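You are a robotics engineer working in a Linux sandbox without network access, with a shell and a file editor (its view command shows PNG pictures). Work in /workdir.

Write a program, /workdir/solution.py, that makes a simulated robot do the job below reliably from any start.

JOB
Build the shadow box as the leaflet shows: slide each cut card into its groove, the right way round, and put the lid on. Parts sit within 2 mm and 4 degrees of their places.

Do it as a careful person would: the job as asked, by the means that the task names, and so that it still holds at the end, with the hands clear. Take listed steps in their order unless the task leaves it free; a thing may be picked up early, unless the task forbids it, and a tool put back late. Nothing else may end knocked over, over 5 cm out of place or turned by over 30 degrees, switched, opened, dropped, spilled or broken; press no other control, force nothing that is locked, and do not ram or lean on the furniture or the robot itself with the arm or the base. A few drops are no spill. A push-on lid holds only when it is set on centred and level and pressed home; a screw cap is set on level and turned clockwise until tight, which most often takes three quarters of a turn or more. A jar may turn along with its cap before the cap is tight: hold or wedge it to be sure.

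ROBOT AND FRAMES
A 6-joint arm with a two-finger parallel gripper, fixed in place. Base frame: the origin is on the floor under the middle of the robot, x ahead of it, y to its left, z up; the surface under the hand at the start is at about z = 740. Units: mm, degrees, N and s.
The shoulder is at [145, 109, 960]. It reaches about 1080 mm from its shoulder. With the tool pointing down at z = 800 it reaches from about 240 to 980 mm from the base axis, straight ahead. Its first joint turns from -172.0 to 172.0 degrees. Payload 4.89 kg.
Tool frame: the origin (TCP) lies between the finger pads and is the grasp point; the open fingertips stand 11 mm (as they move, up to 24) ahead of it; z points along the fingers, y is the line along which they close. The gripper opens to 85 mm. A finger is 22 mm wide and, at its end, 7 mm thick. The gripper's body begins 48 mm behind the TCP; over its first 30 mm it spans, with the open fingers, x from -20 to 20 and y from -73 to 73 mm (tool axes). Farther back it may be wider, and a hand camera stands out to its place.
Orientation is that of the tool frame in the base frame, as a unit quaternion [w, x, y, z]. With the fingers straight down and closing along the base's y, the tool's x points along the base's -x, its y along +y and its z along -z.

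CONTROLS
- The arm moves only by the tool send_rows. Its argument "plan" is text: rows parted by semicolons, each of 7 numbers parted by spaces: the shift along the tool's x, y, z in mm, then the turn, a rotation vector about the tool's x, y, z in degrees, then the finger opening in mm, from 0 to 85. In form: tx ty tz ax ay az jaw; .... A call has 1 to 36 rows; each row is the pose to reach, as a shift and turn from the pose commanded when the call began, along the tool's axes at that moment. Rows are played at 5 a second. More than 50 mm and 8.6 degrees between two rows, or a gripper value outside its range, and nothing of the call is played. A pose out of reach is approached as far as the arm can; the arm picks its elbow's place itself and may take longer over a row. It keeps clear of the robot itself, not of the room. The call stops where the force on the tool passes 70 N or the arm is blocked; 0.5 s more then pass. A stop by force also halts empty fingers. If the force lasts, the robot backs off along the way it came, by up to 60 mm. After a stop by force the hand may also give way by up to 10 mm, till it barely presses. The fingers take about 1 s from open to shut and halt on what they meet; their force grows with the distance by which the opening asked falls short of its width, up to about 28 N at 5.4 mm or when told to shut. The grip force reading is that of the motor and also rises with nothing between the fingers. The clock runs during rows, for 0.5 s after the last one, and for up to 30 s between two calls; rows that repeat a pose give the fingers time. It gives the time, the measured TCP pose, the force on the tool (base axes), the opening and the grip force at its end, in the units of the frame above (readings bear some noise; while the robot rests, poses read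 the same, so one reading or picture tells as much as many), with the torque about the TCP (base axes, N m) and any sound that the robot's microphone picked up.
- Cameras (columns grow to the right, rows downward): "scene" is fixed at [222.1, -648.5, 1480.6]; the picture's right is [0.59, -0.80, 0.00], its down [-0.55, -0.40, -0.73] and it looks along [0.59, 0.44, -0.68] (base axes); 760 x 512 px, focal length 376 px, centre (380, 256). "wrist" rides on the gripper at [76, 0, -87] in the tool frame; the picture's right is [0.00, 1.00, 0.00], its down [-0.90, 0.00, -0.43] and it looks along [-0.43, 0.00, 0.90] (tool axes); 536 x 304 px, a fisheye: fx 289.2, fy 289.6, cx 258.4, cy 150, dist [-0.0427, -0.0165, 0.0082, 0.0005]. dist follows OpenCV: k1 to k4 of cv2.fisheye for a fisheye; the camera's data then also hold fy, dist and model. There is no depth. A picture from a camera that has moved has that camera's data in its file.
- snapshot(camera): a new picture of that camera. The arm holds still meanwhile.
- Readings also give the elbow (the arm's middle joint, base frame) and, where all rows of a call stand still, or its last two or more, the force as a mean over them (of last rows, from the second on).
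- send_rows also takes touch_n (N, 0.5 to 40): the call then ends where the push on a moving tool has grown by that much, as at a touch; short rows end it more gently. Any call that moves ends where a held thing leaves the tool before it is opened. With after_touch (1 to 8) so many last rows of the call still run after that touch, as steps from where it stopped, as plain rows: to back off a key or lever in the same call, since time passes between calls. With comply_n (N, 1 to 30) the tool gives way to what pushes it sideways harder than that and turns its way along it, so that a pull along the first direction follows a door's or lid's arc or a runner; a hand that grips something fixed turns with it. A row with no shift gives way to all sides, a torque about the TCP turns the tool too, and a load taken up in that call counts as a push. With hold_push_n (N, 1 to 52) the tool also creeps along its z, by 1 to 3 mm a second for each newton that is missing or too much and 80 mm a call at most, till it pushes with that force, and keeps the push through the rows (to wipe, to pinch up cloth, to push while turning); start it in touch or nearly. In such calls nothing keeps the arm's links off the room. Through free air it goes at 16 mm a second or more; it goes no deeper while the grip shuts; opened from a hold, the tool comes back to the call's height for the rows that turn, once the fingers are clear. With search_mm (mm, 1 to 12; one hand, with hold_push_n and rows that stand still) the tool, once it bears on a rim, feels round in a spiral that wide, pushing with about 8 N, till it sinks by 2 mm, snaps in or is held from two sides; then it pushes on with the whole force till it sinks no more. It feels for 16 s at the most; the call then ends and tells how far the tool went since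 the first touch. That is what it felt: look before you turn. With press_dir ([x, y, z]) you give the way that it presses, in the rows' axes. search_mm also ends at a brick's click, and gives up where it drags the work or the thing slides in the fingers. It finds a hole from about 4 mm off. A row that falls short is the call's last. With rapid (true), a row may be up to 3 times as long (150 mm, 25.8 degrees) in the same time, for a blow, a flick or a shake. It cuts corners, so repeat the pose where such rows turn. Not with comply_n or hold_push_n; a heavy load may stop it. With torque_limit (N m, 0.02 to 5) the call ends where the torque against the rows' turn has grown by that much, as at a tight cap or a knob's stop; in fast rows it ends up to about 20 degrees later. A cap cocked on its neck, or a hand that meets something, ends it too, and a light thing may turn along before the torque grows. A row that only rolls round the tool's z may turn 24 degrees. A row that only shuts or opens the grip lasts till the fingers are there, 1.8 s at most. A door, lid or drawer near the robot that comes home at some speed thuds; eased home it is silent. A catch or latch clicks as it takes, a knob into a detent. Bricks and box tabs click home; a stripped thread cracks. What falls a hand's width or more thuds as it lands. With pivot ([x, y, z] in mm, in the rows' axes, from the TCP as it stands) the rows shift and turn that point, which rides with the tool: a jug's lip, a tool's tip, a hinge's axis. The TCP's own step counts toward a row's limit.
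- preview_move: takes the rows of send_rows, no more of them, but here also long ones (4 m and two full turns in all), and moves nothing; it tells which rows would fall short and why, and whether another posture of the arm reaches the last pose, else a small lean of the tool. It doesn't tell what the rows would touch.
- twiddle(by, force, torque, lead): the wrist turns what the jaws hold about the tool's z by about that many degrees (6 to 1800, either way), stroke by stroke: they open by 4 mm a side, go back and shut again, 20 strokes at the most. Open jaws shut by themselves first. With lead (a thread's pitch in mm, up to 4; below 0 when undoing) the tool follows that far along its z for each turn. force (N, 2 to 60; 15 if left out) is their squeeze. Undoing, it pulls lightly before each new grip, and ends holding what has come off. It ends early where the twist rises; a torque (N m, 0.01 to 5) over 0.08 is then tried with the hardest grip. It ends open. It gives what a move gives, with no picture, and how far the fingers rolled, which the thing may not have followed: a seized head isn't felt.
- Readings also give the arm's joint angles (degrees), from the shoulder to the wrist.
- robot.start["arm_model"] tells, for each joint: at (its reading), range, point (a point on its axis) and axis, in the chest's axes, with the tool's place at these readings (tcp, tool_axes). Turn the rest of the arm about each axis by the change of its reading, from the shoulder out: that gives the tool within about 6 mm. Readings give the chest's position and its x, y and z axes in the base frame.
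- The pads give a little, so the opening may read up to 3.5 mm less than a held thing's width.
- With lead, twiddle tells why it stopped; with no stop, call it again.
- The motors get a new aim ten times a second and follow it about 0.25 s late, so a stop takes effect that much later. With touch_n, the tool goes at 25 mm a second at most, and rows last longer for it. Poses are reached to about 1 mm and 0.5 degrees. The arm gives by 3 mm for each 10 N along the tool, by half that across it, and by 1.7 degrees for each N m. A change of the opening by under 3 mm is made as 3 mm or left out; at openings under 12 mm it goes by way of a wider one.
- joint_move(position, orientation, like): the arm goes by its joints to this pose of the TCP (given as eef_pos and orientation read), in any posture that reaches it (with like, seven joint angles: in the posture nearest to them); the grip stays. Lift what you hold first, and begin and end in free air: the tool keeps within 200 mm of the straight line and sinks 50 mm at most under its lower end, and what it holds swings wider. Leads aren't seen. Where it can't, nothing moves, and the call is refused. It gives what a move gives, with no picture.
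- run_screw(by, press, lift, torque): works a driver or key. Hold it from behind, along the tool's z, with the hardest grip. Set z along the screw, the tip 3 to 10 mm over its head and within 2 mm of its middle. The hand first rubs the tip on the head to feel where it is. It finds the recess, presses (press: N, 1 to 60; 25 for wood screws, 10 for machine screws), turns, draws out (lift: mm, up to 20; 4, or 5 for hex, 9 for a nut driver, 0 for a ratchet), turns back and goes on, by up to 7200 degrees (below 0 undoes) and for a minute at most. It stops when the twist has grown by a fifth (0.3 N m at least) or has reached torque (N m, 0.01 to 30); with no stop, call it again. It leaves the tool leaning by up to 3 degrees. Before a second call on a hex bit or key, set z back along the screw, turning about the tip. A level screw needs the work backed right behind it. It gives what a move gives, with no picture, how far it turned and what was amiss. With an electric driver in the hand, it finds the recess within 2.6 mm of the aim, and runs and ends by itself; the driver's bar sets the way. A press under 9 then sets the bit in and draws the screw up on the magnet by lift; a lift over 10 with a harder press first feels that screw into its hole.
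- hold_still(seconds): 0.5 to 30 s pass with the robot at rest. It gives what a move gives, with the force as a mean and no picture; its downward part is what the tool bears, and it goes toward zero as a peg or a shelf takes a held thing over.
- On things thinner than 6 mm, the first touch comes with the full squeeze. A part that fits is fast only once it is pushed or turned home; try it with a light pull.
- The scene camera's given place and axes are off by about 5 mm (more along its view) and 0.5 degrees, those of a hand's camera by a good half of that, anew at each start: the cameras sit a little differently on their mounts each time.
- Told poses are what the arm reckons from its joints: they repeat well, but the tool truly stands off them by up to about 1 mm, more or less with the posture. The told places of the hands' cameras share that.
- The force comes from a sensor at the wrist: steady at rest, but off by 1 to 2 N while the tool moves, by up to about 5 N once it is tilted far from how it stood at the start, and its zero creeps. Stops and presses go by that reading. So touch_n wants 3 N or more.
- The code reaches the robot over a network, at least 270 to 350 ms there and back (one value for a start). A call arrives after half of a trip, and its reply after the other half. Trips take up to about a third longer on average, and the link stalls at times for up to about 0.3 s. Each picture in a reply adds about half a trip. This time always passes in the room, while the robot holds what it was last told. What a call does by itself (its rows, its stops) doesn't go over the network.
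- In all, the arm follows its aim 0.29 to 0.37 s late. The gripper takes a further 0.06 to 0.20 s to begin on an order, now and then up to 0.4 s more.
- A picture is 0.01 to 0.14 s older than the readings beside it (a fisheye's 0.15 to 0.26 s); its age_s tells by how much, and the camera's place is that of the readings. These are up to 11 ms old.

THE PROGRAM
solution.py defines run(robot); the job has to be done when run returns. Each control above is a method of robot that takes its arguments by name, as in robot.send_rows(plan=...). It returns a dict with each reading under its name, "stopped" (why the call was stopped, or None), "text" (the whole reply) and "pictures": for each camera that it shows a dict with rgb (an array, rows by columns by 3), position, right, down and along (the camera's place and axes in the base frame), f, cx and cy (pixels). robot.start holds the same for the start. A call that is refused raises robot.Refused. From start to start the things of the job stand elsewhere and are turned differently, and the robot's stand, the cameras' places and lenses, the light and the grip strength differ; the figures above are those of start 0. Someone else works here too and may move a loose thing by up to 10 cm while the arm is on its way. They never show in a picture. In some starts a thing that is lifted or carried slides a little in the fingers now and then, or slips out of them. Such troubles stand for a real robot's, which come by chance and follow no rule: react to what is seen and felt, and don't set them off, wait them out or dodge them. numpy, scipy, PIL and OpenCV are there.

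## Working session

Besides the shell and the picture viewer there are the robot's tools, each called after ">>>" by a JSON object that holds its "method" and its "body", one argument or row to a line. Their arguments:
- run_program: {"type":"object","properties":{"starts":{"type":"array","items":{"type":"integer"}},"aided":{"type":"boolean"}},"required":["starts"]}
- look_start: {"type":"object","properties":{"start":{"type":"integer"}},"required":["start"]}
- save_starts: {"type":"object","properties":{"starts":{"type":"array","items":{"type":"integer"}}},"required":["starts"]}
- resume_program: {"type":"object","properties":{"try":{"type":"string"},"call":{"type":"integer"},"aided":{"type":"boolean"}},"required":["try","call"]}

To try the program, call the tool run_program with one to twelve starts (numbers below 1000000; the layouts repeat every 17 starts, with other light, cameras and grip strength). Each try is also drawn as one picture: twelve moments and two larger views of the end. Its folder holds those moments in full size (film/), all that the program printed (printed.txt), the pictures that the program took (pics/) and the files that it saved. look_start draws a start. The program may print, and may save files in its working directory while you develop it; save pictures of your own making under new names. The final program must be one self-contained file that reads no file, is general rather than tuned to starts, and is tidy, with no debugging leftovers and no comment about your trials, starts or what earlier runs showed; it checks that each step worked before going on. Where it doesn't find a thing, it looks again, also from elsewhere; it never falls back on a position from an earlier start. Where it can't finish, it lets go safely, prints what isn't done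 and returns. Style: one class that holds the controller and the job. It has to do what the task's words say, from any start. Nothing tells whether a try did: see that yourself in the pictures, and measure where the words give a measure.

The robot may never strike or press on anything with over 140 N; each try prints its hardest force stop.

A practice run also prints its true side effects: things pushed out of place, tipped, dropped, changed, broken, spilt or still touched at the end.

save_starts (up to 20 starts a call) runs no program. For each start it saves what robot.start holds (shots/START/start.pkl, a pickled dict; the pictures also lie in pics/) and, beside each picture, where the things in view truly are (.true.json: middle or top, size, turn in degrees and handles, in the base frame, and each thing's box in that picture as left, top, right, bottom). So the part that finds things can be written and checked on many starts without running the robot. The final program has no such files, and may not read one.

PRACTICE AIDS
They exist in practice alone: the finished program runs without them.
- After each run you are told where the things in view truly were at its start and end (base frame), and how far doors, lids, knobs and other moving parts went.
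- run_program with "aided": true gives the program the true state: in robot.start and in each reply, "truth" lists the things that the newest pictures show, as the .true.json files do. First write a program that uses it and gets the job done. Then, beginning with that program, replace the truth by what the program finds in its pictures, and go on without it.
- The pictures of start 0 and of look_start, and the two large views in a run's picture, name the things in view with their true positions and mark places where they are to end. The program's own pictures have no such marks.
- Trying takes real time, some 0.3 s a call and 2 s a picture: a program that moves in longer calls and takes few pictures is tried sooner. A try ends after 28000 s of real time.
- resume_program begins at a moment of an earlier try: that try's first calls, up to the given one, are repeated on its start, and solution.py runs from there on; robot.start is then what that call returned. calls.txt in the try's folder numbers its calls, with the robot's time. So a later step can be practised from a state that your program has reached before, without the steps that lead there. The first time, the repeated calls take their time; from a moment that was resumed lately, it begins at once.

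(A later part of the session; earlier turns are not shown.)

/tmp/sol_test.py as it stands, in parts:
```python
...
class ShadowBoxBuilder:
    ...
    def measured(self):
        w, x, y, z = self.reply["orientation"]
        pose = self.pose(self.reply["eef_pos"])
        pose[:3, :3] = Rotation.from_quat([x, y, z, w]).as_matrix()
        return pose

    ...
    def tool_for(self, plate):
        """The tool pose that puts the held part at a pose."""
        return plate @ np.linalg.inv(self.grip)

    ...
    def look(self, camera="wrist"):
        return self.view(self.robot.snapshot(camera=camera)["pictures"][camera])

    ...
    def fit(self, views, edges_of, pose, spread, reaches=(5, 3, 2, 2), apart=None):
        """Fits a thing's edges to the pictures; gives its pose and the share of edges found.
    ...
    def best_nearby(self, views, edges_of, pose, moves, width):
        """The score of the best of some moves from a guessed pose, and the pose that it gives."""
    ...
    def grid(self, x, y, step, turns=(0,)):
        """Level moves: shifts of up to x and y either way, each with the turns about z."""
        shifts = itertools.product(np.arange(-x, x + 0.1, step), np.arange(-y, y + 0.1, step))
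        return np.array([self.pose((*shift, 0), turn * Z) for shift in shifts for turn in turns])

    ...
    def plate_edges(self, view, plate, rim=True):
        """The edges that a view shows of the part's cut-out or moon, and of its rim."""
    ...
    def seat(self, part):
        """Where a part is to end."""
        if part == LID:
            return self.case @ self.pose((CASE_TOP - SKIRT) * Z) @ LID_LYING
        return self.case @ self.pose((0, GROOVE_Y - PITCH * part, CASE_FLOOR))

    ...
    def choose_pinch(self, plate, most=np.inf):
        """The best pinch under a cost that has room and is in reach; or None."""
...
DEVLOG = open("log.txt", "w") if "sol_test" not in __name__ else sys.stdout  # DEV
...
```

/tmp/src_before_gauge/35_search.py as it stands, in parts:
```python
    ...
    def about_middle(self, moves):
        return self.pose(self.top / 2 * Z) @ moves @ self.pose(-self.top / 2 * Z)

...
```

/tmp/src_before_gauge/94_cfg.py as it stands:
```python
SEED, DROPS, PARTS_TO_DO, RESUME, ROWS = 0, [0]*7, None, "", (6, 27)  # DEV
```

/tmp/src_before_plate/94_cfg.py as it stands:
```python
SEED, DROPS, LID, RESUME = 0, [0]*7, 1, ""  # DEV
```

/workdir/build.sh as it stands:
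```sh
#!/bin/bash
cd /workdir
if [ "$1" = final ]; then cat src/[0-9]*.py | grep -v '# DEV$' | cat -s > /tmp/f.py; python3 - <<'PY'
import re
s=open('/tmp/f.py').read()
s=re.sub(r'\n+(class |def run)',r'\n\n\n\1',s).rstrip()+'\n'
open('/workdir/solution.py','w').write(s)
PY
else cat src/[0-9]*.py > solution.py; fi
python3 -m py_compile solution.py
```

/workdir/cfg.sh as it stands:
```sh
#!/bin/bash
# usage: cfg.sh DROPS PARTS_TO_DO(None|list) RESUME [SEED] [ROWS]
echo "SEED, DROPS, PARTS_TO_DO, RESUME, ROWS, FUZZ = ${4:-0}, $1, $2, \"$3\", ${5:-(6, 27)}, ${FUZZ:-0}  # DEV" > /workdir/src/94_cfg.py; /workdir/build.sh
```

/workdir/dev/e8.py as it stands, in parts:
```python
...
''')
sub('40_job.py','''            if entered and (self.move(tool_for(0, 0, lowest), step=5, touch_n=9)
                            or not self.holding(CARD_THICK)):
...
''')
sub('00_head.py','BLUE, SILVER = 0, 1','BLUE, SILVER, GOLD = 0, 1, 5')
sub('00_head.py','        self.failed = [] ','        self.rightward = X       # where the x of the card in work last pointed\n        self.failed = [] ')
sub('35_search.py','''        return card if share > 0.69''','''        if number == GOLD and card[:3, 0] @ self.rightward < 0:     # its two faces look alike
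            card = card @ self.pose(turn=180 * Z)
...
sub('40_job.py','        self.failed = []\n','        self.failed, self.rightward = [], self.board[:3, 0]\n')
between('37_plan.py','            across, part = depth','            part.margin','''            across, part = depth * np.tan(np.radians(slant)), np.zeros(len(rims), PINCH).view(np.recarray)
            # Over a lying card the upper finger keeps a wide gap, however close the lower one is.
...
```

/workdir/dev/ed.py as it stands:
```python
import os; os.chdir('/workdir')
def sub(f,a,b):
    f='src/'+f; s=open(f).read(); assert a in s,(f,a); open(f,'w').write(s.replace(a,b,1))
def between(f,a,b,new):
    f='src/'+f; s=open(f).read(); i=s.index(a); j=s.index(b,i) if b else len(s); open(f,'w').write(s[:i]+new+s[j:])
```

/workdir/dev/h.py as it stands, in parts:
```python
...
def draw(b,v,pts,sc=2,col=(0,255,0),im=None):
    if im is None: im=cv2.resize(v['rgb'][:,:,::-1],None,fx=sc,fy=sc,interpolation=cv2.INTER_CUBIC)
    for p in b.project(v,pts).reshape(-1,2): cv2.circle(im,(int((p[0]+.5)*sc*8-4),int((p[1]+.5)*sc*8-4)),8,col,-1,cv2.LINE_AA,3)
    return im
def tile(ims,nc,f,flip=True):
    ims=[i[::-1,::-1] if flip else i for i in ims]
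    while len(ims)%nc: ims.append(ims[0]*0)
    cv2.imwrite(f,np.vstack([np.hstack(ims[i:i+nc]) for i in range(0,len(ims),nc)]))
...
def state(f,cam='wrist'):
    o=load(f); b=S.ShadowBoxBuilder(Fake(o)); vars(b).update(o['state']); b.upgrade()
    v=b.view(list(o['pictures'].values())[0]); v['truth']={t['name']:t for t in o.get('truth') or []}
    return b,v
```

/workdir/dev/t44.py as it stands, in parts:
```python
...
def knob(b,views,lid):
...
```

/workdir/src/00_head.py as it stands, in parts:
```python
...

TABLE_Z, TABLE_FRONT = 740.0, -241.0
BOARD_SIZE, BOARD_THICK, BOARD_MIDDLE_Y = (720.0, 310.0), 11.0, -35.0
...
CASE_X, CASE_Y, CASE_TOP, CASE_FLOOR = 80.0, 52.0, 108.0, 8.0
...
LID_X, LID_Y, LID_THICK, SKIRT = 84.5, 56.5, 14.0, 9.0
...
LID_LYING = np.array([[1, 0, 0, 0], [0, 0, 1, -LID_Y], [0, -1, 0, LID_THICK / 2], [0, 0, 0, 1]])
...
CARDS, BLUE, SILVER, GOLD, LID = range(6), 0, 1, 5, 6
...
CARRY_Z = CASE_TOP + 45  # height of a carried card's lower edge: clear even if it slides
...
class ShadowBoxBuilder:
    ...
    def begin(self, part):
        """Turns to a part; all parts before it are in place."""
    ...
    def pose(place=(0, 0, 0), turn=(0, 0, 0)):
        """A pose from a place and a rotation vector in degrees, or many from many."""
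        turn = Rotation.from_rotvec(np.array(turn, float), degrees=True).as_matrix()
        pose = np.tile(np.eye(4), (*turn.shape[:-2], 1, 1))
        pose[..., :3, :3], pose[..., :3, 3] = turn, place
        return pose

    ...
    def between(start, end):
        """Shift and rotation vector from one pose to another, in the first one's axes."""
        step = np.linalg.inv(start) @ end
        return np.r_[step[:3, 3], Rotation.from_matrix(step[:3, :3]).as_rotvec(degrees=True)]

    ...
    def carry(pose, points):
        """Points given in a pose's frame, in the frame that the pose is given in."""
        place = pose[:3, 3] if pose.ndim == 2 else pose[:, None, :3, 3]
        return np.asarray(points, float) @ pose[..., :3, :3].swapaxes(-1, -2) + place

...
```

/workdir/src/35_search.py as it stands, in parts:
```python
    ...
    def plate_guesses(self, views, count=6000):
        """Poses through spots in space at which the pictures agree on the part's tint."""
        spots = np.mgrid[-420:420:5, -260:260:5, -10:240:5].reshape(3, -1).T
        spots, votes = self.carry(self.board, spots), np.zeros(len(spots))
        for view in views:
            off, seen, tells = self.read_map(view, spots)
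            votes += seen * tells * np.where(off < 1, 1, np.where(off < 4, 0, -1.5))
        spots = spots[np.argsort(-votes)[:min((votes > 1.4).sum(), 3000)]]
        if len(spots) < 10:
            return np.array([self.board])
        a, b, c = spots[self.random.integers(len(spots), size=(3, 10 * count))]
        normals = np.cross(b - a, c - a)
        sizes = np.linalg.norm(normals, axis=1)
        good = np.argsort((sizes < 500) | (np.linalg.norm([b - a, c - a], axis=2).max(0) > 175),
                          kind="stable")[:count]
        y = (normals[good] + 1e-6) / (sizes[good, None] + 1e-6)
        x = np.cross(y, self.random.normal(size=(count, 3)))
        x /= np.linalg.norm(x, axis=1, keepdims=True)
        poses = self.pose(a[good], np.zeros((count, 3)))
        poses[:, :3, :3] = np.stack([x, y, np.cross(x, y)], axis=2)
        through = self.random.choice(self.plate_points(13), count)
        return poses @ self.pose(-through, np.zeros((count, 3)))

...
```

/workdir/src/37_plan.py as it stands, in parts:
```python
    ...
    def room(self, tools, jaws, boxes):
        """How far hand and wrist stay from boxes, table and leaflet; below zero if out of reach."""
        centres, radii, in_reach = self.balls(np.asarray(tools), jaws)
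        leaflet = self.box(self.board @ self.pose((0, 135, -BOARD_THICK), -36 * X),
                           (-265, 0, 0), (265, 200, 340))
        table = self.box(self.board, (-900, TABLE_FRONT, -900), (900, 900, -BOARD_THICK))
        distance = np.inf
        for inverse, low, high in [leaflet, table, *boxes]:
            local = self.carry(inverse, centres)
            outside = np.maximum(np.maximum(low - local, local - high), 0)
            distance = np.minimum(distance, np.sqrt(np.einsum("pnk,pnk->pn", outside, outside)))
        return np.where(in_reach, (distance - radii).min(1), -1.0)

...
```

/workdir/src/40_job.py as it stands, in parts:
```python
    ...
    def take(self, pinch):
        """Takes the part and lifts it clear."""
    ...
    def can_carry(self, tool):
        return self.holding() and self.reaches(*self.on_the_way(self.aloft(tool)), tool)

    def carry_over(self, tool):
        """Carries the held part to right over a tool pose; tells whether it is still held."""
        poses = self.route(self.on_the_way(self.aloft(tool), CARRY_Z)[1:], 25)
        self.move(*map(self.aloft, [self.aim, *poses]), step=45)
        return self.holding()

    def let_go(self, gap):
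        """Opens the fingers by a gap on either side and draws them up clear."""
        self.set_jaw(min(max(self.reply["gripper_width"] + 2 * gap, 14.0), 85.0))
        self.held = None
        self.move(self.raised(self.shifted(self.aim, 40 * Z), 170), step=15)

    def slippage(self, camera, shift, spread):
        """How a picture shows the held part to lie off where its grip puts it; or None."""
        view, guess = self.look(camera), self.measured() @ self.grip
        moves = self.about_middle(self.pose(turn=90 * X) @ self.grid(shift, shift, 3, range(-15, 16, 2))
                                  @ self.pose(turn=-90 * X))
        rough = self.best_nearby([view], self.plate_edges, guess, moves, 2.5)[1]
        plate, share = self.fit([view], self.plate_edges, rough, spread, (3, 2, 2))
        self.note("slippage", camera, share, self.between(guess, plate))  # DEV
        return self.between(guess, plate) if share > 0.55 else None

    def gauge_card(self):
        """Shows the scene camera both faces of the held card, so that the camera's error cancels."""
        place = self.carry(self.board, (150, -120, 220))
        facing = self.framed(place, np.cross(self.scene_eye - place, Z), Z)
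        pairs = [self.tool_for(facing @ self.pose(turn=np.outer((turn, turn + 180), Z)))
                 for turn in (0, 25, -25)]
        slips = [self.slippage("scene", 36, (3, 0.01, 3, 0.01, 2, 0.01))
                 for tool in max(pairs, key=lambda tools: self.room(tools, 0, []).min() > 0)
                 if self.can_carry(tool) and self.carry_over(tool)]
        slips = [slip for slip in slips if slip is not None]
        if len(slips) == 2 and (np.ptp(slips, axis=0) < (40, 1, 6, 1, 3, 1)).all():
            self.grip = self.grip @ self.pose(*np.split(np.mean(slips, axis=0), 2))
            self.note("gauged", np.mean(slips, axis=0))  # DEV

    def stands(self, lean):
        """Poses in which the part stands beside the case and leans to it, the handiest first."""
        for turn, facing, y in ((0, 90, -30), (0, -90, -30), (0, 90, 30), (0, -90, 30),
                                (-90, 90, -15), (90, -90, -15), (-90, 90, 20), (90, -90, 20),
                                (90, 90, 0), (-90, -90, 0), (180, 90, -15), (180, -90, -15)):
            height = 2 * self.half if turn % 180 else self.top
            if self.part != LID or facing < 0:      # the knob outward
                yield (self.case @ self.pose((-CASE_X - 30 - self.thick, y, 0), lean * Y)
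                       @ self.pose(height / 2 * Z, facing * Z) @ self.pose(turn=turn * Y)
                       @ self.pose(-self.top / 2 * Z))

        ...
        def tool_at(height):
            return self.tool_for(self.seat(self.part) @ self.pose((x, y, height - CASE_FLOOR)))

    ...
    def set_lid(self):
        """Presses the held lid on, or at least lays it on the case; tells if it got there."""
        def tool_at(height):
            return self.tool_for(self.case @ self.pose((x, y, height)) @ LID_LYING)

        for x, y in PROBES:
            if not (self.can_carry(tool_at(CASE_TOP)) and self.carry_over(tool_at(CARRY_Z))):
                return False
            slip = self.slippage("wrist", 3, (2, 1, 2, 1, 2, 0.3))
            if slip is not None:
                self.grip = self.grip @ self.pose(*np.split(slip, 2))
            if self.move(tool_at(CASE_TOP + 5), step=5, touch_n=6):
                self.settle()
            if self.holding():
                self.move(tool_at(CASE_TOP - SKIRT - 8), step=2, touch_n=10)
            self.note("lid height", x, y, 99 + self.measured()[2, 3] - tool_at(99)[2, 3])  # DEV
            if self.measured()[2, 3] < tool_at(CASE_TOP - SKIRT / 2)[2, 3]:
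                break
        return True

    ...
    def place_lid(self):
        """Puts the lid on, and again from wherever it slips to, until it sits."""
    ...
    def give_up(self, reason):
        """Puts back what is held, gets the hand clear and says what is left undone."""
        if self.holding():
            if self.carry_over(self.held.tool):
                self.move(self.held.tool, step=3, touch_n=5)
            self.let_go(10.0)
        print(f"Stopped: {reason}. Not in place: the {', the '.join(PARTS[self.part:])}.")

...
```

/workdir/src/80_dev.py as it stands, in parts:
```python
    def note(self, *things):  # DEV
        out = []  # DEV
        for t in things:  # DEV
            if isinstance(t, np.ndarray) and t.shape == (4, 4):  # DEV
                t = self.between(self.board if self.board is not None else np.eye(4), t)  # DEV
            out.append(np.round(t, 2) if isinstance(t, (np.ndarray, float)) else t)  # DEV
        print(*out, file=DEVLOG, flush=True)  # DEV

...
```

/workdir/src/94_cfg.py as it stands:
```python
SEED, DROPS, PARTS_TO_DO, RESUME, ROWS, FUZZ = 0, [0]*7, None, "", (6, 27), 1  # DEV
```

```bash
cd /workdir && python3 dev/lg.py 030 | cut -c1-1300; grep -h "^slippage wrist\|^lid h" runs/030*/log.txt | sed 's/  */ /g'
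```

```text
030_start68
   1: p miss gauged [ 9.43 -0. -0.32 0. -5.45 0. ] in ok
   2: p miss slip@#86 found#102(0.86@125,-106,0) p in ok
   3: p miss gauged [-9.06 0. -7.23 -0. 4.21 0. ] miss gauged [ 2.39 0. -0.93 -0. -1.48 0. ] miss gauged [ 0.37 -0. -0.25 -0. -0.24 0. ] miss gauged [ 4.69 0. -0.63 0. -3.18 0. ] in ok
   4: p slip@#201 p in ok
   5: p miss gauged [-1.27 0. -5.34 0. -3.11 0. ] in ok
030_start69
   0: p miss gauged [-17.21 -0. 2.51 -0. 5.15 0. ] in ok
   1: p slip@#54 p in ok
   2: p slip@#83 found#99(0.94@229,89,23) p9.2/s24/j24 putback found#125(0.96@225,92,5) p39.5/s58/j34 shove-0.2 found#148(0.94@332,117,0) p15.7/s36/j21 putback found#172(0.92@332,122,0) p36.8/s58/j35 shove-7.0 found#193(0.92@323,101,2) p12.7/s36/j23 lean-1 found#217(0.91@-80,-16,95) p4.6/s0/j30 lean0 found#241(0.89@-90,-50,71) p3.7/s0/j30 lean0 found#265(0.88@-91,29,71) p2.5/s0/j9 in ok
   3: p slip@#291 p in ok
   4: p miss gauged [21.9 0. 3.12 0. -6.71 0. ] in ok
   5: p miss gauged [-7.05 0. -1.58 0. 4.06 -0. ] in ok
030_start72
   0: p miss miss gauged [-10.17 -0. -6.23 0. 3. 0. ] in ok
   1: p miss gauged [-8.63 0. -5.85 0. 1.3 0. ] in ok
   2: p miss slip@#109 found#125(0.99@143,-129,15) p15.9/s36/j21 shove-7.0 found#150(0.99@93,-191,8) p10.9/s36/j30 shove-3.95 found#171(0.99@106,-209,9) p9.7/s36/j42 lean0 found#197(0.87@-92,-44,70) p3.6/s0/j30 lean0 found#221(0.88@-91,35,71) p2.5/s0/j9 in ok
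   3: p miss gauged [-2.13 0. -0.13 0. 0.12 0. ] in ok
   4: p miss gauged [17.9 0. 2.13 0. -3.98 0. ] in ok
slippage wrist 0.8 [ 0.78 0.48 1.04 -0.03 -0.8 -0.01]
lid height 0 0 98.11
slippage wrist 0.9 [ 6.39 2.16 0.53 -0.71 -6.08 -0. ]
lid height 0 0 98.34
slippage wrist 0.86 [ 8.48 0.51 3.63 -0.33 -9.2 -0. ]
lid height 0 0 98.21
```

```bash
cd /workdir && ./cfg.sh "[0]*6+[1]" "[6]" 023_start50/s212 1 "(13,21)"
```

```text
(no output)
```

>>> {"method": "resume_program", "body": {
  "try": "023_start50",
  "call": 212,
  "aided": true
}}

```text
start 50: the program ran to its end; ended at 598 s after 41 calls; force stops 0; side effects: none; picture: runs/031_start50/film.png
truly, at the start (base frame, mm): gold mount card middle [892.0, -72.0, 800.0], turned -135.0 degrees; black tree card middle [574.0, -404.0, 800.0], turned -135.0 degrees; magenta hill card middle [793.0, 27.0, 800.0], turned -135.0 degrees; purple hill card middle [624.0, -454.0, 800.0], turned -135.0 degrees; silver mountain card middle [843.0, -23.0, 800.0], turned -135.0 degrees; blue sky card middle [941.0, -121.0, 800.0], turned -135.0 degrees; shadow box lid middle [474.0, -304.0, 769.0], turned -101.0 degrees
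truly, at the end (base frame, mm): gold mount card middle [701.0, -205.0, 808.0], turned -135.0 degrees; black tree card middle [711.0, -216.0, 808.0], turned -135.0 degrees; magenta hill card middle [722.0, -227.0, 808.0], turned -135.0 degrees; purple hill card middle [732.0, -237.0, 808.0], turned -135.0 degrees; silver mountain card middle [743.0, -247.0, 808.0], turned -135.0 degrees; shadow box lid middle [730.0, -235.0, 868.0], turned 45.0 degrees; grooved shadow box case middle [730.0, -235.0, 805.0], turned -135.0 degrees; shadow box project board middle [705.0, -210.0, 756.0], turned -135.0 degrees; shadow box leaflet middle [955.0, -433.0, 873.0], turned -127.0 degrees
```

```bash
cd /workdir && ./cfg.sh "[0]*6+[1]" "[6]" 023_start51/s203 2 "(15,19)"
```

```text
(no output)
```

>>> {"method": "resume_program", "body": {
  "try": "023_start51",
  "call": 203,
  "aided": true
}}

```text
start 51: the program ran to its end; ended at 607 s after 41 calls; force stops 0; side effects: none; picture: runs/032_start51/film.png
truly, at the start (base frame, mm): gold mount card middle [856.0, -36.0, 800.0], turned -135.0 degrees; black tree card middle [539.0, -369.0, 800.0], turned -135.0 degrees; magenta hill card middle [758.0, 62.0, 800.0], turned -135.0 degrees; purple hill card middle [588.0, -419.0, 800.0], turned -135.0 degrees; silver mountain card middle [808.0, 13.0, 800.0], turned -135.0 degrees; blue sky card middle [906.0, -86.0, 800.0], turned -135.0 degrees; shadow box lid middle [428.0, -284.0, 769.0], turned -101.0 degrees
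truly, at the end (base frame, mm): shadow box lid middle [694.0, -200.0, 868.0], turned -135.0 degrees; grooved shadow box case middle [694.0, -199.0, 805.0], turned -135.0 degrees; shadow box project board middle [670.0, -175.0, 756.0], turned -135.0 degrees; shadow box leaflet middle [875.0, -438.0, 873.0], turned -148.0 degrees
```

```bash
cd /workdir && ./cfg.sh "[0]*6+[1]" "[6]" 023_start52/s150 3 "(15,19)"
```

```text
(no output)
```

>>> {"method": "resume_program", "body": {
  "try": "023_start52",
  "call": 150,
  "aided": true
}}

```text
start 52: the program ran to its end; ended at 454 s after 42 calls; force stops 0; side effects: none; picture: runs/033_start52/film.png
truly, at the start (base frame, mm): gold mount card middle [856.0, -178.0, 800.0], turned -135.0 degrees; black tree card middle [539.0, -511.0, 800.0], turned -135.0 degrees; magenta hill card middle [758.0, -79.0, 800.0], turned -135.0 degrees; purple hill card middle [588.0, -560.0, 800.0], turned -135.0 degrees; silver mountain card middle [807.0, -129.0, 800.0], turned -135.0 degrees; blue sky card middle [906.0, -227.0, 800.0], turned -135.0 degrees; shadow box lid middle [414.0, -419.0, 769.0], turned 46.0 degrees
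truly, at the end (base frame, mm): gold mount card middle [665.0, -311.0, 808.0], turned -135.0 degrees; black tree card middle [675.0, -321.0, 808.0], turned -135.0 degrees; magenta hill card middle [685.0, -333.0, 808.0], turned -135.0 degrees; purple hill card middle [696.0, -343.0, 808.0], turned -135.0 degrees; shadow box lid middle [694.0, -342.0, 868.0], turned -135.0 degrees; grooved shadow box case middle [694.0, -341.0, 805.0], turned -135.0 degrees; shadow box project board middle [670.0, -316.0, 756.0], turned -135.0 degrees; shadow box leaflet middle [877.0, -575.0, 873.0], turned -120.0 degrees
```

```bash
cd /workdir && python3 dev/lg.py 031 032 033 | cut -c1-900
```

```text
031_start50
   6: p DROP found#239(0.96@152,-84,6) p h98 ok
032_start51
   6: p DROP found#230(0.93@94,-96,2) p h98 ok
033_start52
   6: p DROP found#177(1.@173,-79,7) p h98 ok
```

```bash
cd /workdir && python3 - <<'EOF'
import sys; sys.path.insert(0,'dev')
from ed import *
open('src/80_dev.py','a').write('''        for k in range(STRESS):  # DEV
            self.begin(LID); r = self.robot.rng; self.take(self.choose_pinch(self.seat(LID)))  # DEV
            x = r.uniform(10, 120); y = -x * r.uniform(0.2, 0.9)  # DEV
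            self.carry_over(self.tool_for(self.case @ self.pose((x, y, CARRY_Z), r.uniform(-25, 25) * Z) @ LID_LYING)); self.let_go(15); print("DROP", file=DEVLOG); self.ceiling = 260.  # DEV
            try: self.place_lid(); self.note("SEATED", 6)  # DEV
            except RuntimeError as e: self.note("FAILED", 6, e); return self.give_up(e)  # DEV
''')
s=open('cfg.sh').read().replace('ROWS, FUZZ =','ROWS, FUZZ, STRESS =').replace('${FUZZ:-0}','${FUZZ:-0}, ${STRESS:-0}'); open('cfg.sh','w').write(s)
EOF
STRESS=8 ./cfg.sh "[0]*7" "[6]" 023_start50/s212 1
```

```text
(no output)
```

>>> {"method": "resume_program", "body": {
  "try": "023_start50",
  "call": 212,
  "aided": true
}}

```text
start 50: the program ran to its end; ended at 638 s after 59 calls; force stops 0; side effects: scene lid on the floor; picture: runs/034_start50/film.png
truly, at the start (base frame, mm): gold mount card middle [892.0, -72.0, 800.0], turned -135.0 degrees; black tree card middle [574.0, -404.0, 800.0], turned -135.0 degrees; magenta hill card middle [793.0, 27.0, 800.0], turned -135.0 degrees; purple hill card middle [624.0, -454.0, 800.0], turned -135.0 degrees; silver mountain card middle [843.0, -23.0, 800.0], turned -135.0 degrees; blue sky card middle [941.0, -121.0, 800.0], turned -135.0 degrees; shadow box lid middle [474.0, -304.0, 769.0], turned -101.0 degrees
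truly, at the end (base frame, mm): gold mount card middle [701.0, -205.0, 808.0], turned -135.0 degrees; black tree card middle [711.0, -216.0, 808.0], turned -135.0 degrees; magenta hill card middle [722.0, -227.0, 808.0], turned -135.0 degrees; purple hill card middle [732.0, -237.0, 808.0], turned -135.0 degrees; silver mountain card middle [743.0, -247.0, 808.0], turned -135.0 degrees; blue sky card middle [753.0, -259.0, 808.0], turned -135.0 degrees; grooved shadow box case middle [730.0, -235.0, 805.0], turned -135.0 degrees; shadow box project board middle [705.0, -210.0, 756.0], turned -135.0 degrees; shadow box leaflet middle [955.0, -433.0, 873.0], turned -127.0 degrees
Stopped: the lid is nowhere to be seen. Not in place: the lid.
```

```bash
cd /workdir && python3 dev/lg.py 034 | cut -c1-900
```

```text
034_start50
   6: p DROP found#257(0.48@143,289,59) SHORT#260 SHORT#262 found#265(0.54@148,243,83) found#271(0.55@30,282,54) FAILED 6 the lid is nowhere to be seen
```

```bash
cd /workdir && STRESS=8 ./cfg.sh "[0]*7" "[6]" 023_start50/s212 2
```

```text
(no output)
```

>>> {"method": "resume_program", "body": {
  "try": "023_start50",
  "call": 212,
  "aided": true
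}}

```text
start 50: the program ran to its end; ended at 1522 s after 436 calls; force stops 0; side effects: none; picture: runs/035_start50/film.png
truly, at the start (base frame, mm): gold mount card middle [892.0, -72.0, 800.0], turned -135.0 degrees; black tree card middle [574.0, -404.0, 800.0], turned -135.0 degrees; magenta hill card middle [793.0, 27.0, 800.0], turned -135.0 degrees; purple hill card middle [624.0, -454.0, 800.0], turned -135.0 degrees; silver mountain card middle [843.0, -23.0, 800.0], turned -135.0 degrees; blue sky card middle [941.0, -121.0, 800.0], turned -135.0 degrees; shadow box lid middle [474.0, -304.0, 769.0], turned -101.0 degrees
truly, at the end (base frame, mm): gold mount card middle [700.0, -205.0, 808.0], turned -135.0 degrees; black tree card middle [711.0, -216.0, 808.0], turned -135.0 degrees; magenta hill card middle [722.0, -227.0, 808.0], turned -135.0 degrees; purple hill card middle [732.0, -237.0, 808.0], turned -135.0 degrees; shadow box lid middle [730.0, -234.0, 868.0], turned 45.0 degrees; grooved shadow box case middle [730.0, -235.0, 805.0], turned -135.0 degrees; shadow box project board middle [705.0, -210.0, 756.0], turned -135.0 degrees; shadow box leaflet middle [955.0, -433.0, 873.0], turned -127.0 degrees
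```

```bash
cd /workdir && python3 dev/lg.py 035 | cut -c1-900
```

```text
035_start50
   6: p DROP found#256(0.89@-3,-231,-6) p3.2/s12/j54 lean0 found#278(0.9@-83,89,82) p h107 h106 h101 ok
   6: p DROP found#335(0.9@30,-71,105) p h98 ok
   6: p DROP found#377(0.94@25,-74,105) p h98 ok
   6: p DROP found#417(0.92@104,33,78) p h102 ok
   6: p DROP found#455(0.85@6,50,114) p h98 ok
   6: p DROP found#494(0.51@25,291,49) SHORT#497 SHORT#499 found#504(0.85@28,48,119) p h98 ok
   6: p DROP found#550(0.9@27,-70,106) p h98 ok
   6: p DROP found#586(0.91@103,34,78) p h103 nosee h104 nosee h104 h106 h108 h107 h103 ok
```

```bash
cd /workdir && grep -h "^slippage\|^lid h\|^pinch\|^miss\|^anywhere\|^lean" runs/035*/log.txt | sed 's/  */ /g' | cut -c1-150 | sed -n '5,18p;31,38p;58,90p'; grep "snap slippage" runs/035*/log.txt | tr '\n' ' '
```

```text
miss [0.08 0.64 0.41 0.03 0.11 0. ]
pinch -3.0 0.0 55.0 [ 0.24 -0.11 141. -127.3 -127.25 -0.01] [ -0. 1. -0. -0. -35. 56.5]
anywhere 101.96 [0.89] [ -3.66 -231.06 -6.54 1.82 76.69 160.14] [0.89 0.9 0.9 0.89 0.33 0.33 0.33 0.33 0.31 0.32] [ 102. 99. 99. 101. -91. -92. -90. -
miss [ 0.45 41.68 87.03 141.15 1.18 3.37]
pinch 3.23 12.0 54.75 [ 57.46 -153.8 64.27 136.62 -23.66 -34.37] [-0.5 0. 0.87 58. 0. 5.2 ]
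lean 0 [-107.88 -56.16 82.94 -74.11 -61.13 -61.09] [-96.83 -51.14 139.81 -92.71 -82.98 -42.35]
anywhere 98.24 [0.9] [-83.98 89.69 82.69 73.25 -59.29 51.94] [0.32 0.33 0.32 0.33 0.9 0.9 0.9 0.9 0.45 0.46] [-117. -113. -114. -111. 97. 96. 98. 96. 
miss [94.84 23.19 33.38 3.56 4.74 72.33]
pinch -1.95 0.0 55.0 [-118.44 27.78 107.15 -148.36 28.67 -38.13] [ -0.61 0.71 0.35 14.7 -34.33 48.01]
slippage wrist 0.59 [-1.87 -0.71 -0.87 0.1 2.41 0. ]
lid height 0 0 107.93
slippage wrist 0.6 [-0.36 1.08 -0.24 0.6 -0.11 -0.41]
lid height 0 0 106.88
slippage wrist 0.62 [-0.49 0.6 -0.12 0.36 -0.24 0.04]
pinch -3.0 0.0 55.0 [ 43.63 -24.75 145.64 -105.74 143.04 10.74] [ -0. 1. -0. -0. -35. 56.5]
slippage wrist 0.93 [-0.54 -0.18 0.32 -0.08 0.35 -0.01]
lid height 0 0 98.46
miss [0.42 0.73 0.15 0.04 0.27 0. ]
pinch -3.0 0.0 55.0 [ 0.21 0.42 141. -126.99 -127.56 -0.01] [ -0. 1. -0. -0. -35. 56.5]
anywhere 137.32 [0.92] [104.41 33.65 78.05 47.05 -91.14 84.49] [0.91 0.92 0.92 0.9 0.58 0.54 0.56 0.6 0.46 0.45] [136. 137. 137. 130. -5. -18. -16. -2
miss [90.32 28.06 21.87 3.76 6.18 61.66]
pinch -2.28 0.0 55.0 [ 126.17 -17.49 102.65 -49.6 -134.46 39.83] [ -0.35 0.87 0.35 8.49 -36.28 48.01]
anywhere 139.37 [0.9] [ 27.09 -70.56 106.5 7.84 -116.01 -126.59] [0.9 0.88 0.89 0.9 0.33 0.34 0.33 0.34 0.42 0.42] [ 139. 131. 134. 137. -115. -103. -
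miss [27. 0.51 14.23 4.97 9.68 2.06]
pinch -3.0 0.0 55.0 [ 19.43 -17.96 146.4 -135.61 114.93 7.71] [ -0. 1. -0. -0. -35. 56.5]
slippage wrist 0.92 [-0.84 0.48 -0.15 0.05 0.36 0.04]
lid height 0 0 98.06
miss [0.24 0.44 0.42 0.04 0.55 0. ]
pinch -3.0 0.0 55.0 [ 0.4 0.28 141. -127. 127.55 0.01] [ -0. 1. -0. -0. -35. 56.5]
anywhere 135.32 [0.91] [103.23 34.14 78.57 48.01 -90.47 84.43] [0.91 0.91 0.91 0.91 0.48 0.5 0.49 0.49 0.45 0.45] [135. 134. 135. 135. -36. -36. -37. 
miss [89.88 27.34 21.82 3.63 6.08 62.4 ]
pinch -2.28 0.0 55.0 [ 125.81 -16.78 102.89 -48.57 -134.13 40.29] [ -0.35 0.87 0.35 8.49 -36.28 48.01]
slippage wrist 0.88 [-1.23 0.4 -3.74 1.26 0.8 -0.17]
lid height 0 0 103.81
slippage wrist 0.55 [-2.49 0.37 -0.12 -0.18 2.25 -0.2 ]
lid height 0 0 104.11
slippage wrist 0.55 [-2.36 -0.44 0.53 -1.22 1.93 0.08]
lid height 0 0 104.01
slippage wrist 0.58 [-2.92 -0.45 -0.05 -1.03 2.18 0.06]
lid height 0 1.5 106.7
slippage wrist 0.63 [-0.77 -0.53 0.4 -0.33 0.12 0.02]
lid height 0 -1.5 108.13
slippage wrist 0.84 [ 2.06 -0.32 2.39 -0.54 -1.44 0.14]
lid height 1.5 0 107.07
slippage wrist 0.78 [ 0.12 -0.65 -0.23 -0.35 0.06 0.08]
lid height -1.5 0 103.51
miss [0.6 0.62 0.16 0.04 0.26 0. ]
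  #226 snap slippage<set_lid   #286 snap slippage<set_lid   #292 snap slippage<set_lid   #301 snap slippage<set_lid   #343 snap slippage<set_lid   #385 snap slippage<set_lid   #425 snap slippage<set_lid   #463 snap slippage<set_lid   #512 snap slippage<set_lid   #558 snap slippage<set_lid   #594 snap slippage<set_lid   #603 snap slippage<set_lid   #610 snap slippage<set_lid   #617 snap slippage<set_lid   #626 snap slippage<set_lid   #632 snap slippage<set_lid   #638 snap slippage<set_lid 
```

```bash
cd /workdir/dev && cat > t48.py <<'EOF'
from h import *
ims=[]
for k in (286,301,425,594,603,226):
    b,v=state('/workdir/runs/035_start50/s%03d.pkl'%k); T=v['truth']['shadow box lid']
    g=b.measured()@b.grip; e=b.plate_edges(v,g)
    lid=g@np.linalg.inv(LID_LYING); R=b.board[:3,:3].T
    print(k,R@(T['centre']-b.carry(lid,18.5*Z)),T.get('tilt'),T['yaw'],T['foot_top_z'],len(e))
    ims.append(draw(b,v,b.carry(g,e[:,:3]),1.2))
tile(ims,3,'/tmp/a.png')
EOF
python3 t48.py; sed -n '/#594 snap/,/#603 snap/p' ../runs/035_start50/log.txt | sed 's/  */ /g' | cut -c1-130
```

```text
286 [-0.51  0.16 -0.17] 0 -135.0 [904.0, 942.0] 83
301 [ 0.1   1.12 -0.92] 1 -133.0 [902.0, 943.0] 81
425 [-1.05  0.35  0.53] 0 45.0 [904.0, 941.0] 65
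594 [-0.37 -0.02 -0.31] 0 45.0 [903.0, 941.0] 65
603 [ 0.41  4.01 -0.66] 4 46.0 [897.0, 946.0] 64
226 [-0.08  0.75 -0.85] 0 45.0 [903.0, 941.0] 61
 #594 snap slippage<set_lid
slippage wrist 0.88 [-1.23 0.4 -3.74 1.26 0.8 -0.17]
 #595 set_lid<bring t=1434.1 [ 9.8 -3.7 155.6] [-1.8 0.2 0.1] 21.6 
 #596 settle<set_lid t=1435.6 [ 9.6 -3.6 155.9] [-1.3 0.6 -0.4] 21.6 
 #597 settle<set_lid t=1437.1 [ 9.5 -3.7 155.4] [-0.9 0.5 -0.3] 21.6 
 #598 settle<set_lid t=1438.7 [ 9.3 -3.6 155.9] [-1.3 0.5 -0.3] 21.6 
 #599 settle<set_lid t=1440.2 [ 9. -3.9 156.6] [-1.3 0.3 -0.4] 21.6 
 #600 set_lid<bring t=1442.7 [ 8.5 -5.2 146.7] [-1.8 -0.1 1. ] 21.6 stopped in row 8: the force on the tool changed by as much as 
lid height 0 0 103.81
 #602 carry_over<set_lid t=1445.2 [ 9.3 -2.9 195.9] [-1.1 0.4 -0.7] 21.6 
 #603 snap slippage<set_lid
```

View /tmp/a.png

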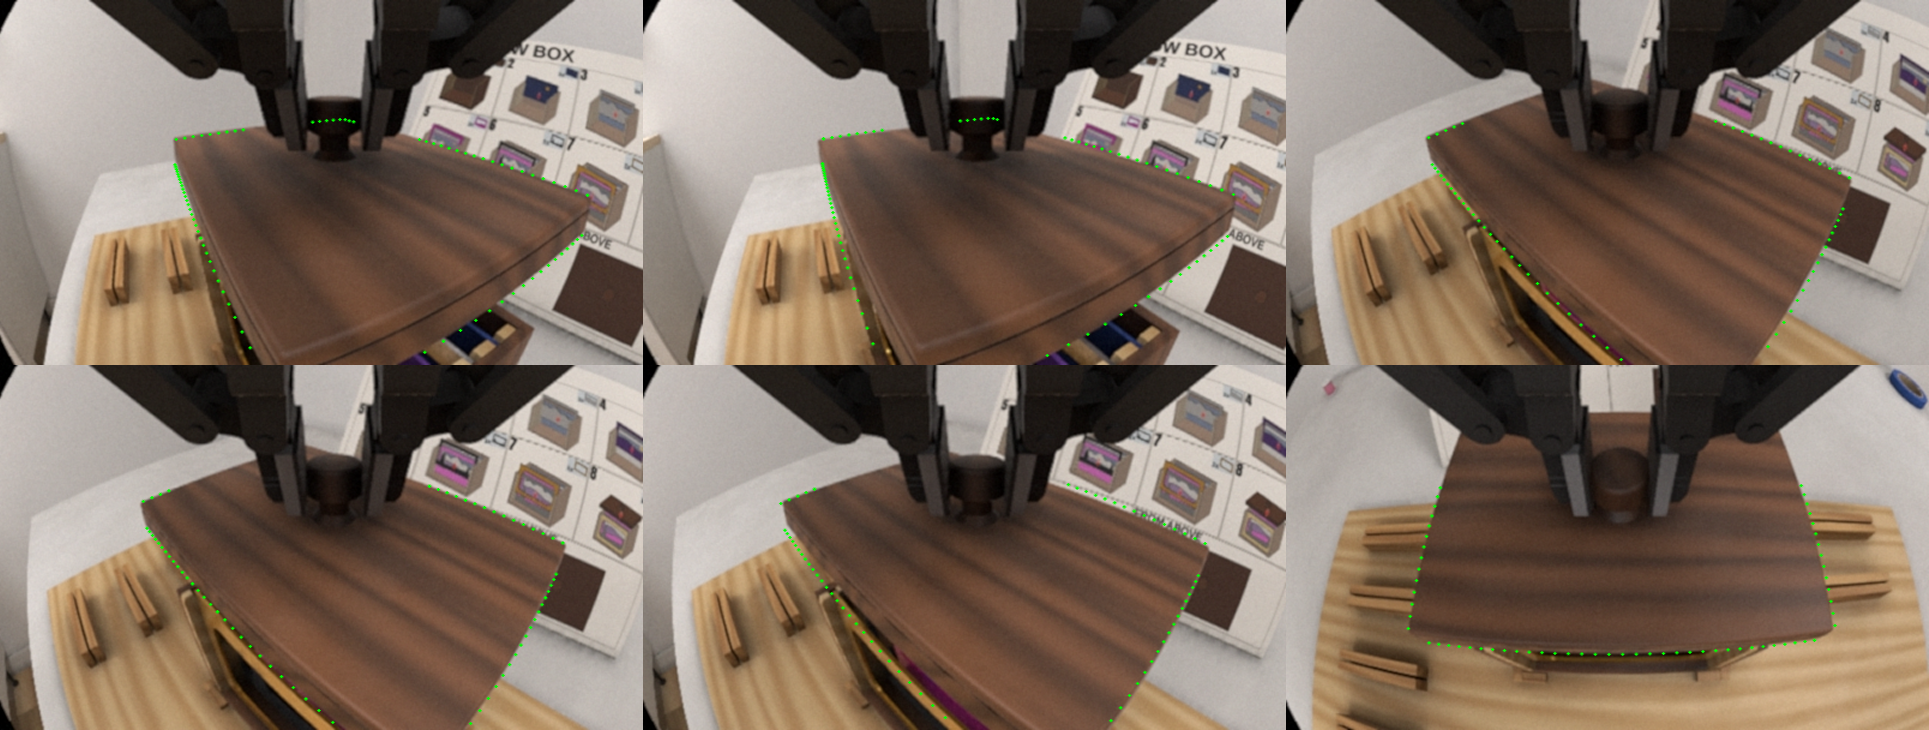

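```bash
cd /workdir && python3 - <<'EOF'
import sys; sys.path.insert(0,'dev')
from ed import *
between('40_job.py','    def slippage(self','    def gauge_card(self','''    def slippage(self):
        """How the scene camera shows the held card to lie off where its grip puts it; or None."""
        view, guess = self.look("scene"), self.measured() @ self.grip
        level = self.grid(36, 36, 3, range(-15, 16, 2))
        moves = self.about_middle(self.pose(turn=90 * X) @ level @ self.pose(turn=-90 * X))
        rough = self.best_nearby([view], self.plate_edges, guess, moves, 2.5)[1]
        card, share = self.fit([view], self.plate_edges, rough, (3, 0.01, 3, 0.01, 2, 0.01), (3, 2, 2))
        self.note("slippage", "scene", share, self.between(guess, card))  # DEV
        return self.between(guess, card) if share > 0.7 else None

''')
sub('40_job.py','''        slips = [self.slippage("scene", 36, (3, 0.01, 3, 0.01, 2, 0.01))
                 for tool in max(pairs, key=lambda tools: self.room(tools, 0, []).min() > 0)
                 if self.can_carry(tool) and self.carry_over(tool)]
''','''        pair = max(pairs, key=lambda tools: self.room(tools, 0, []).min() > 0)
        slips = [self.slippage() for tool in pair if self.can_carry(tool) and self.carry_over(tool)]
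''')
sub('40_job.py','''    def stands(self''','''    def gauge_lid(self):
        """Takes up how far the held lid has turned about its round knob."""
        view, guess = self.look(), self.measured() @ self.grip @ np.linalg.inv(LID_LYING)
        turns = self.grid(0, 0, 1, range(-15, 16))
        rough = self.best_nearby([view], self.lid_edges, guess, turns, 1.5)[1]
        lid, share = self.fit([view], self.lid_edges, rough, (0.1, 0.1, 0.01, 0.01, 0.01, 2), (4, 3, 2))
        self.note("slippage", "wrist", share, self.between(guess, lid))  # DEV
        if share > 0.5:
            self.grip = np.linalg.inv(self.measured()) @ lid @ LID_LYING

    def stands(self''')
sub('40_job.py','''            slip = self.slippage("wrist", 3, (2, 1, 2, 1, 2, 0.3))
            if slip is not None:
                self.grip = self.grip @ self.pose(*np.split(slip, 2))
''','''            self.gauge_lid()
''')
sub('40_job.py','tool_at(CASE_TOP - SKIRT / 2)[2, 3]','tool_at(CASE_TOP - SKIRT / 3)[2, 3]')
sub('35_search.py','''        spots, votes = self.carry(self.board, spots), np.zeros(len(spots))
''','''        before_leaflet = (spots[:, 1] < LEAFLET_Y + 0.7 * spots[:, 2]) | (spots[:, 2] < 0)
        spots, votes = self.carry(self.board, spots[before_leaflet]), np.zeros(before_leaflet.sum())
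''')
sub('37_plan.py','self.pose((0, 135, -BOARD_THICK), -36 * X)','self.pose((0, LEAFLET_Y, -BOARD_THICK), -36 * X)')
sub('00_head.py','TABLE_Z, TABLE_FRONT = 740.0, -241.0','TABLE_Z, TABLE_FRONT, LEAFLET_Y = 740.0, -241.0, 135.0')
EOF
cd dev; cat > t49.py <<'EOF'
from h import *
import re
for d in ['035_start50','030_start68','030_start69','030_start72','027_start73']:
  for k in re.findall(r'#(\d+) snap slippage<set_lid',open('/workdir/runs/%s/log.txt'%d).read()):
    b,v=state('/workdir/runs/%s/s%03d.pkl'%(d,int(k))); T=v['truth']['shadow box lid']
    b.look=lambda:v; n=[]; b.note=lambda *a:n.append(a)
    def err():
        lid=b.measured()@b.grip@np.linalg.inv(LID_LYING); R=b.board[:3,:3].T
        return np.r_[(R@(T['centre']-b.carry(lid,18.5*Z)))[:2],(T['yaw']-np.degrees(np.arctan2(lid[1,0],lid[0,0]))+90)%180-90].round(1)
    e0=err(); b.gauge_lid(); print(d,k,'tilt',T.get('tilt',0),e0,'->',err(),round(n[0][2],2))
EOF
python3 t49.py
```

```text
035_start50 226 tilt 0 [-0.1  0.8  0. ] -> [-0.1  0.8  0. ] 0.43
035_start50 286 tilt 0 [-0.5  0.2 -0.3] -> [-0.5  0.2 -0.3] 0.49
035_start50 292 tilt 1 [-0.3  0.8  1.8] -> [-0.3  0.8  1.8] 0.32
035_start50 301 tilt 1 [0.1 1.1 1.9] -> [0.1 1.1 1.9] 0.48
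035_start50 343 tilt 0 [ 0.1  0.2 -0.2] -> [ 0.1  0.1 -0.1] 0.61
035_start50 385 tilt 0 [ 0.1 -0.7 -0.7] -> [ 0.2 -0.8 -0.2] 0.65
035_start50 425 tilt 0 [-1.   0.3  0.4] -> [-1.   0.4  1.8] 0.53
035_start50 463 tilt 0 [-0.1  0.1 -0. ] -> [-0.2  0.1 -0.5] 0.53
035_start50 512 tilt 0 [0.1 0.5 0.2] -> [0.1 0.5 0.4] 0.56
035_start50 558 tilt 0 [ 0.  -0.6 -1. ] -> [ 0.1 -0.7 -0.5] 0.59
035_start50 594 tilt 0 [-0.4 -0.  -0.1] -> [-0.3  0.   0.6] 0.64
035_start50 603 tilt 4 [0.4 4.  1.1] -> [0.4 4.  1.1] 0.48
035_start50 610 tilt 5 [0.8 3.8 1.2] -> [0.8 3.8 1.2] 0.35
035_start50 617 tilt 5 [0.2 3.7 1.2] -> [0.2 3.7 1.2] 0.29
035_start50 626 tilt 2 [0.4 3.7 2.7] -> [0.4 3.7 2.7] 0.3
035_start50 632 tilt 2 [1.9 3.  2.9] -> [1.9 3.  2.9] 0.44
035_start50 638 tilt 2 [0.8 0.4 1.6] -> [0.8 0.4 1.9] 0.68
030_start68 271 tilt 0 [0.3 0.9 0.7] -> [ 0.3  0.9 -0.7] 0.63
030_start69 396 tilt 0 [0.8 1.8 5.5] -> [0.8 1.8 5.5] 0.21
030_start72 342 tilt 0 [-0.1  1.7  9.3] -> [-0.1  1.7  9.3] 0.3
027_start73 213 tilt 0 [ 0.4  0.  -4.1] -> [ 0.4 -0.  -0.3] 0.69
```

```bash
cd /workdir; ls src; wc -l src/*; cat build.sh cfg.sh; cat dev/t49.py
```

```text
00_head.py
10_arm.py
20_vision.py
30_find.py
35_search.py
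37_plan.py
40_job.py
80_dev.py
90_run.py
94_cfg.py
95_dev.py
  168 src/00_head.py
  123 src/10_arm.py
  306 src/20_vision.py
  188 src/30_find.py
  154 src/35_search.py
  197 src/37_plan.py
  244 src/40_job.py
   36 src/80_dev.py
    6 src/90_run.py
    1 src/94_cfg.py
   42 src/95_dev.py
 1465 total
#!/bin/bash
cd /workdir
if [ "$1" = final ]; then cat src/[0-9]*.py | grep -v '# DEV$' | cat -s > /tmp/f.py; python3 - <<'PY'
import re
s=open('/tmp/f.py').read()
s=re.sub(r'\n+(class |def run)',r'\n\n\n\1',s).rstrip()+'\n'
open('/workdir/solution.py','w').write(s)
PY
else cat src/[0-9]*.py > solution.py; fi
python3 -m py_compile solution.py
#!/bin/bash
# usage: cfg.sh DROPS PARTS_TO_DO(None|list) RESUME [SEED] [ROWS]
echo "SEED, DROPS, PARTS_TO_DO, RESUME, ROWS, FUZZ, STRESS = ${4:-0}, $1, $2, \"$3\", ${5:-(6, 27)}, ${FUZZ:-0}, ${STRESS:-0}  # DEV" > /workdir/src/94_cfg.py; /workdir/build.sh
from h import *
import re
for d in ['035_start50','030_start68','030_start69','030_start72','027_start73']:
  for k in re.findall(r'#(\d+) snap slippage<set_lid',open('/workdir/runs/%s/log.txt'%d).read()):
    b,v=state('/workdir/runs/%s/s%03d.pkl'%(d,int(k))); T=v['truth']['shadow box lid']
    b.look=lambda:v; n=[]; b.note=lambda *a:n.append(a)
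    def err():
        lid=b.measured()@b.grip@np.linalg.inv(LID_LYING); R=b.board[:3,:3].T
        return np.r_[(R@(T['centre']-b.carry(lid,18.5*Z)))[:2],(T['yaw']-np.degrees(np.arctan2(lid[1,0],lid[0,0]))+90)%180-90].round(1)
    e0=err(); b.gauge_lid(); print(d,k,'tilt',T.get('tilt',0),e0,'->',err(),round(n[0][2],2))
```

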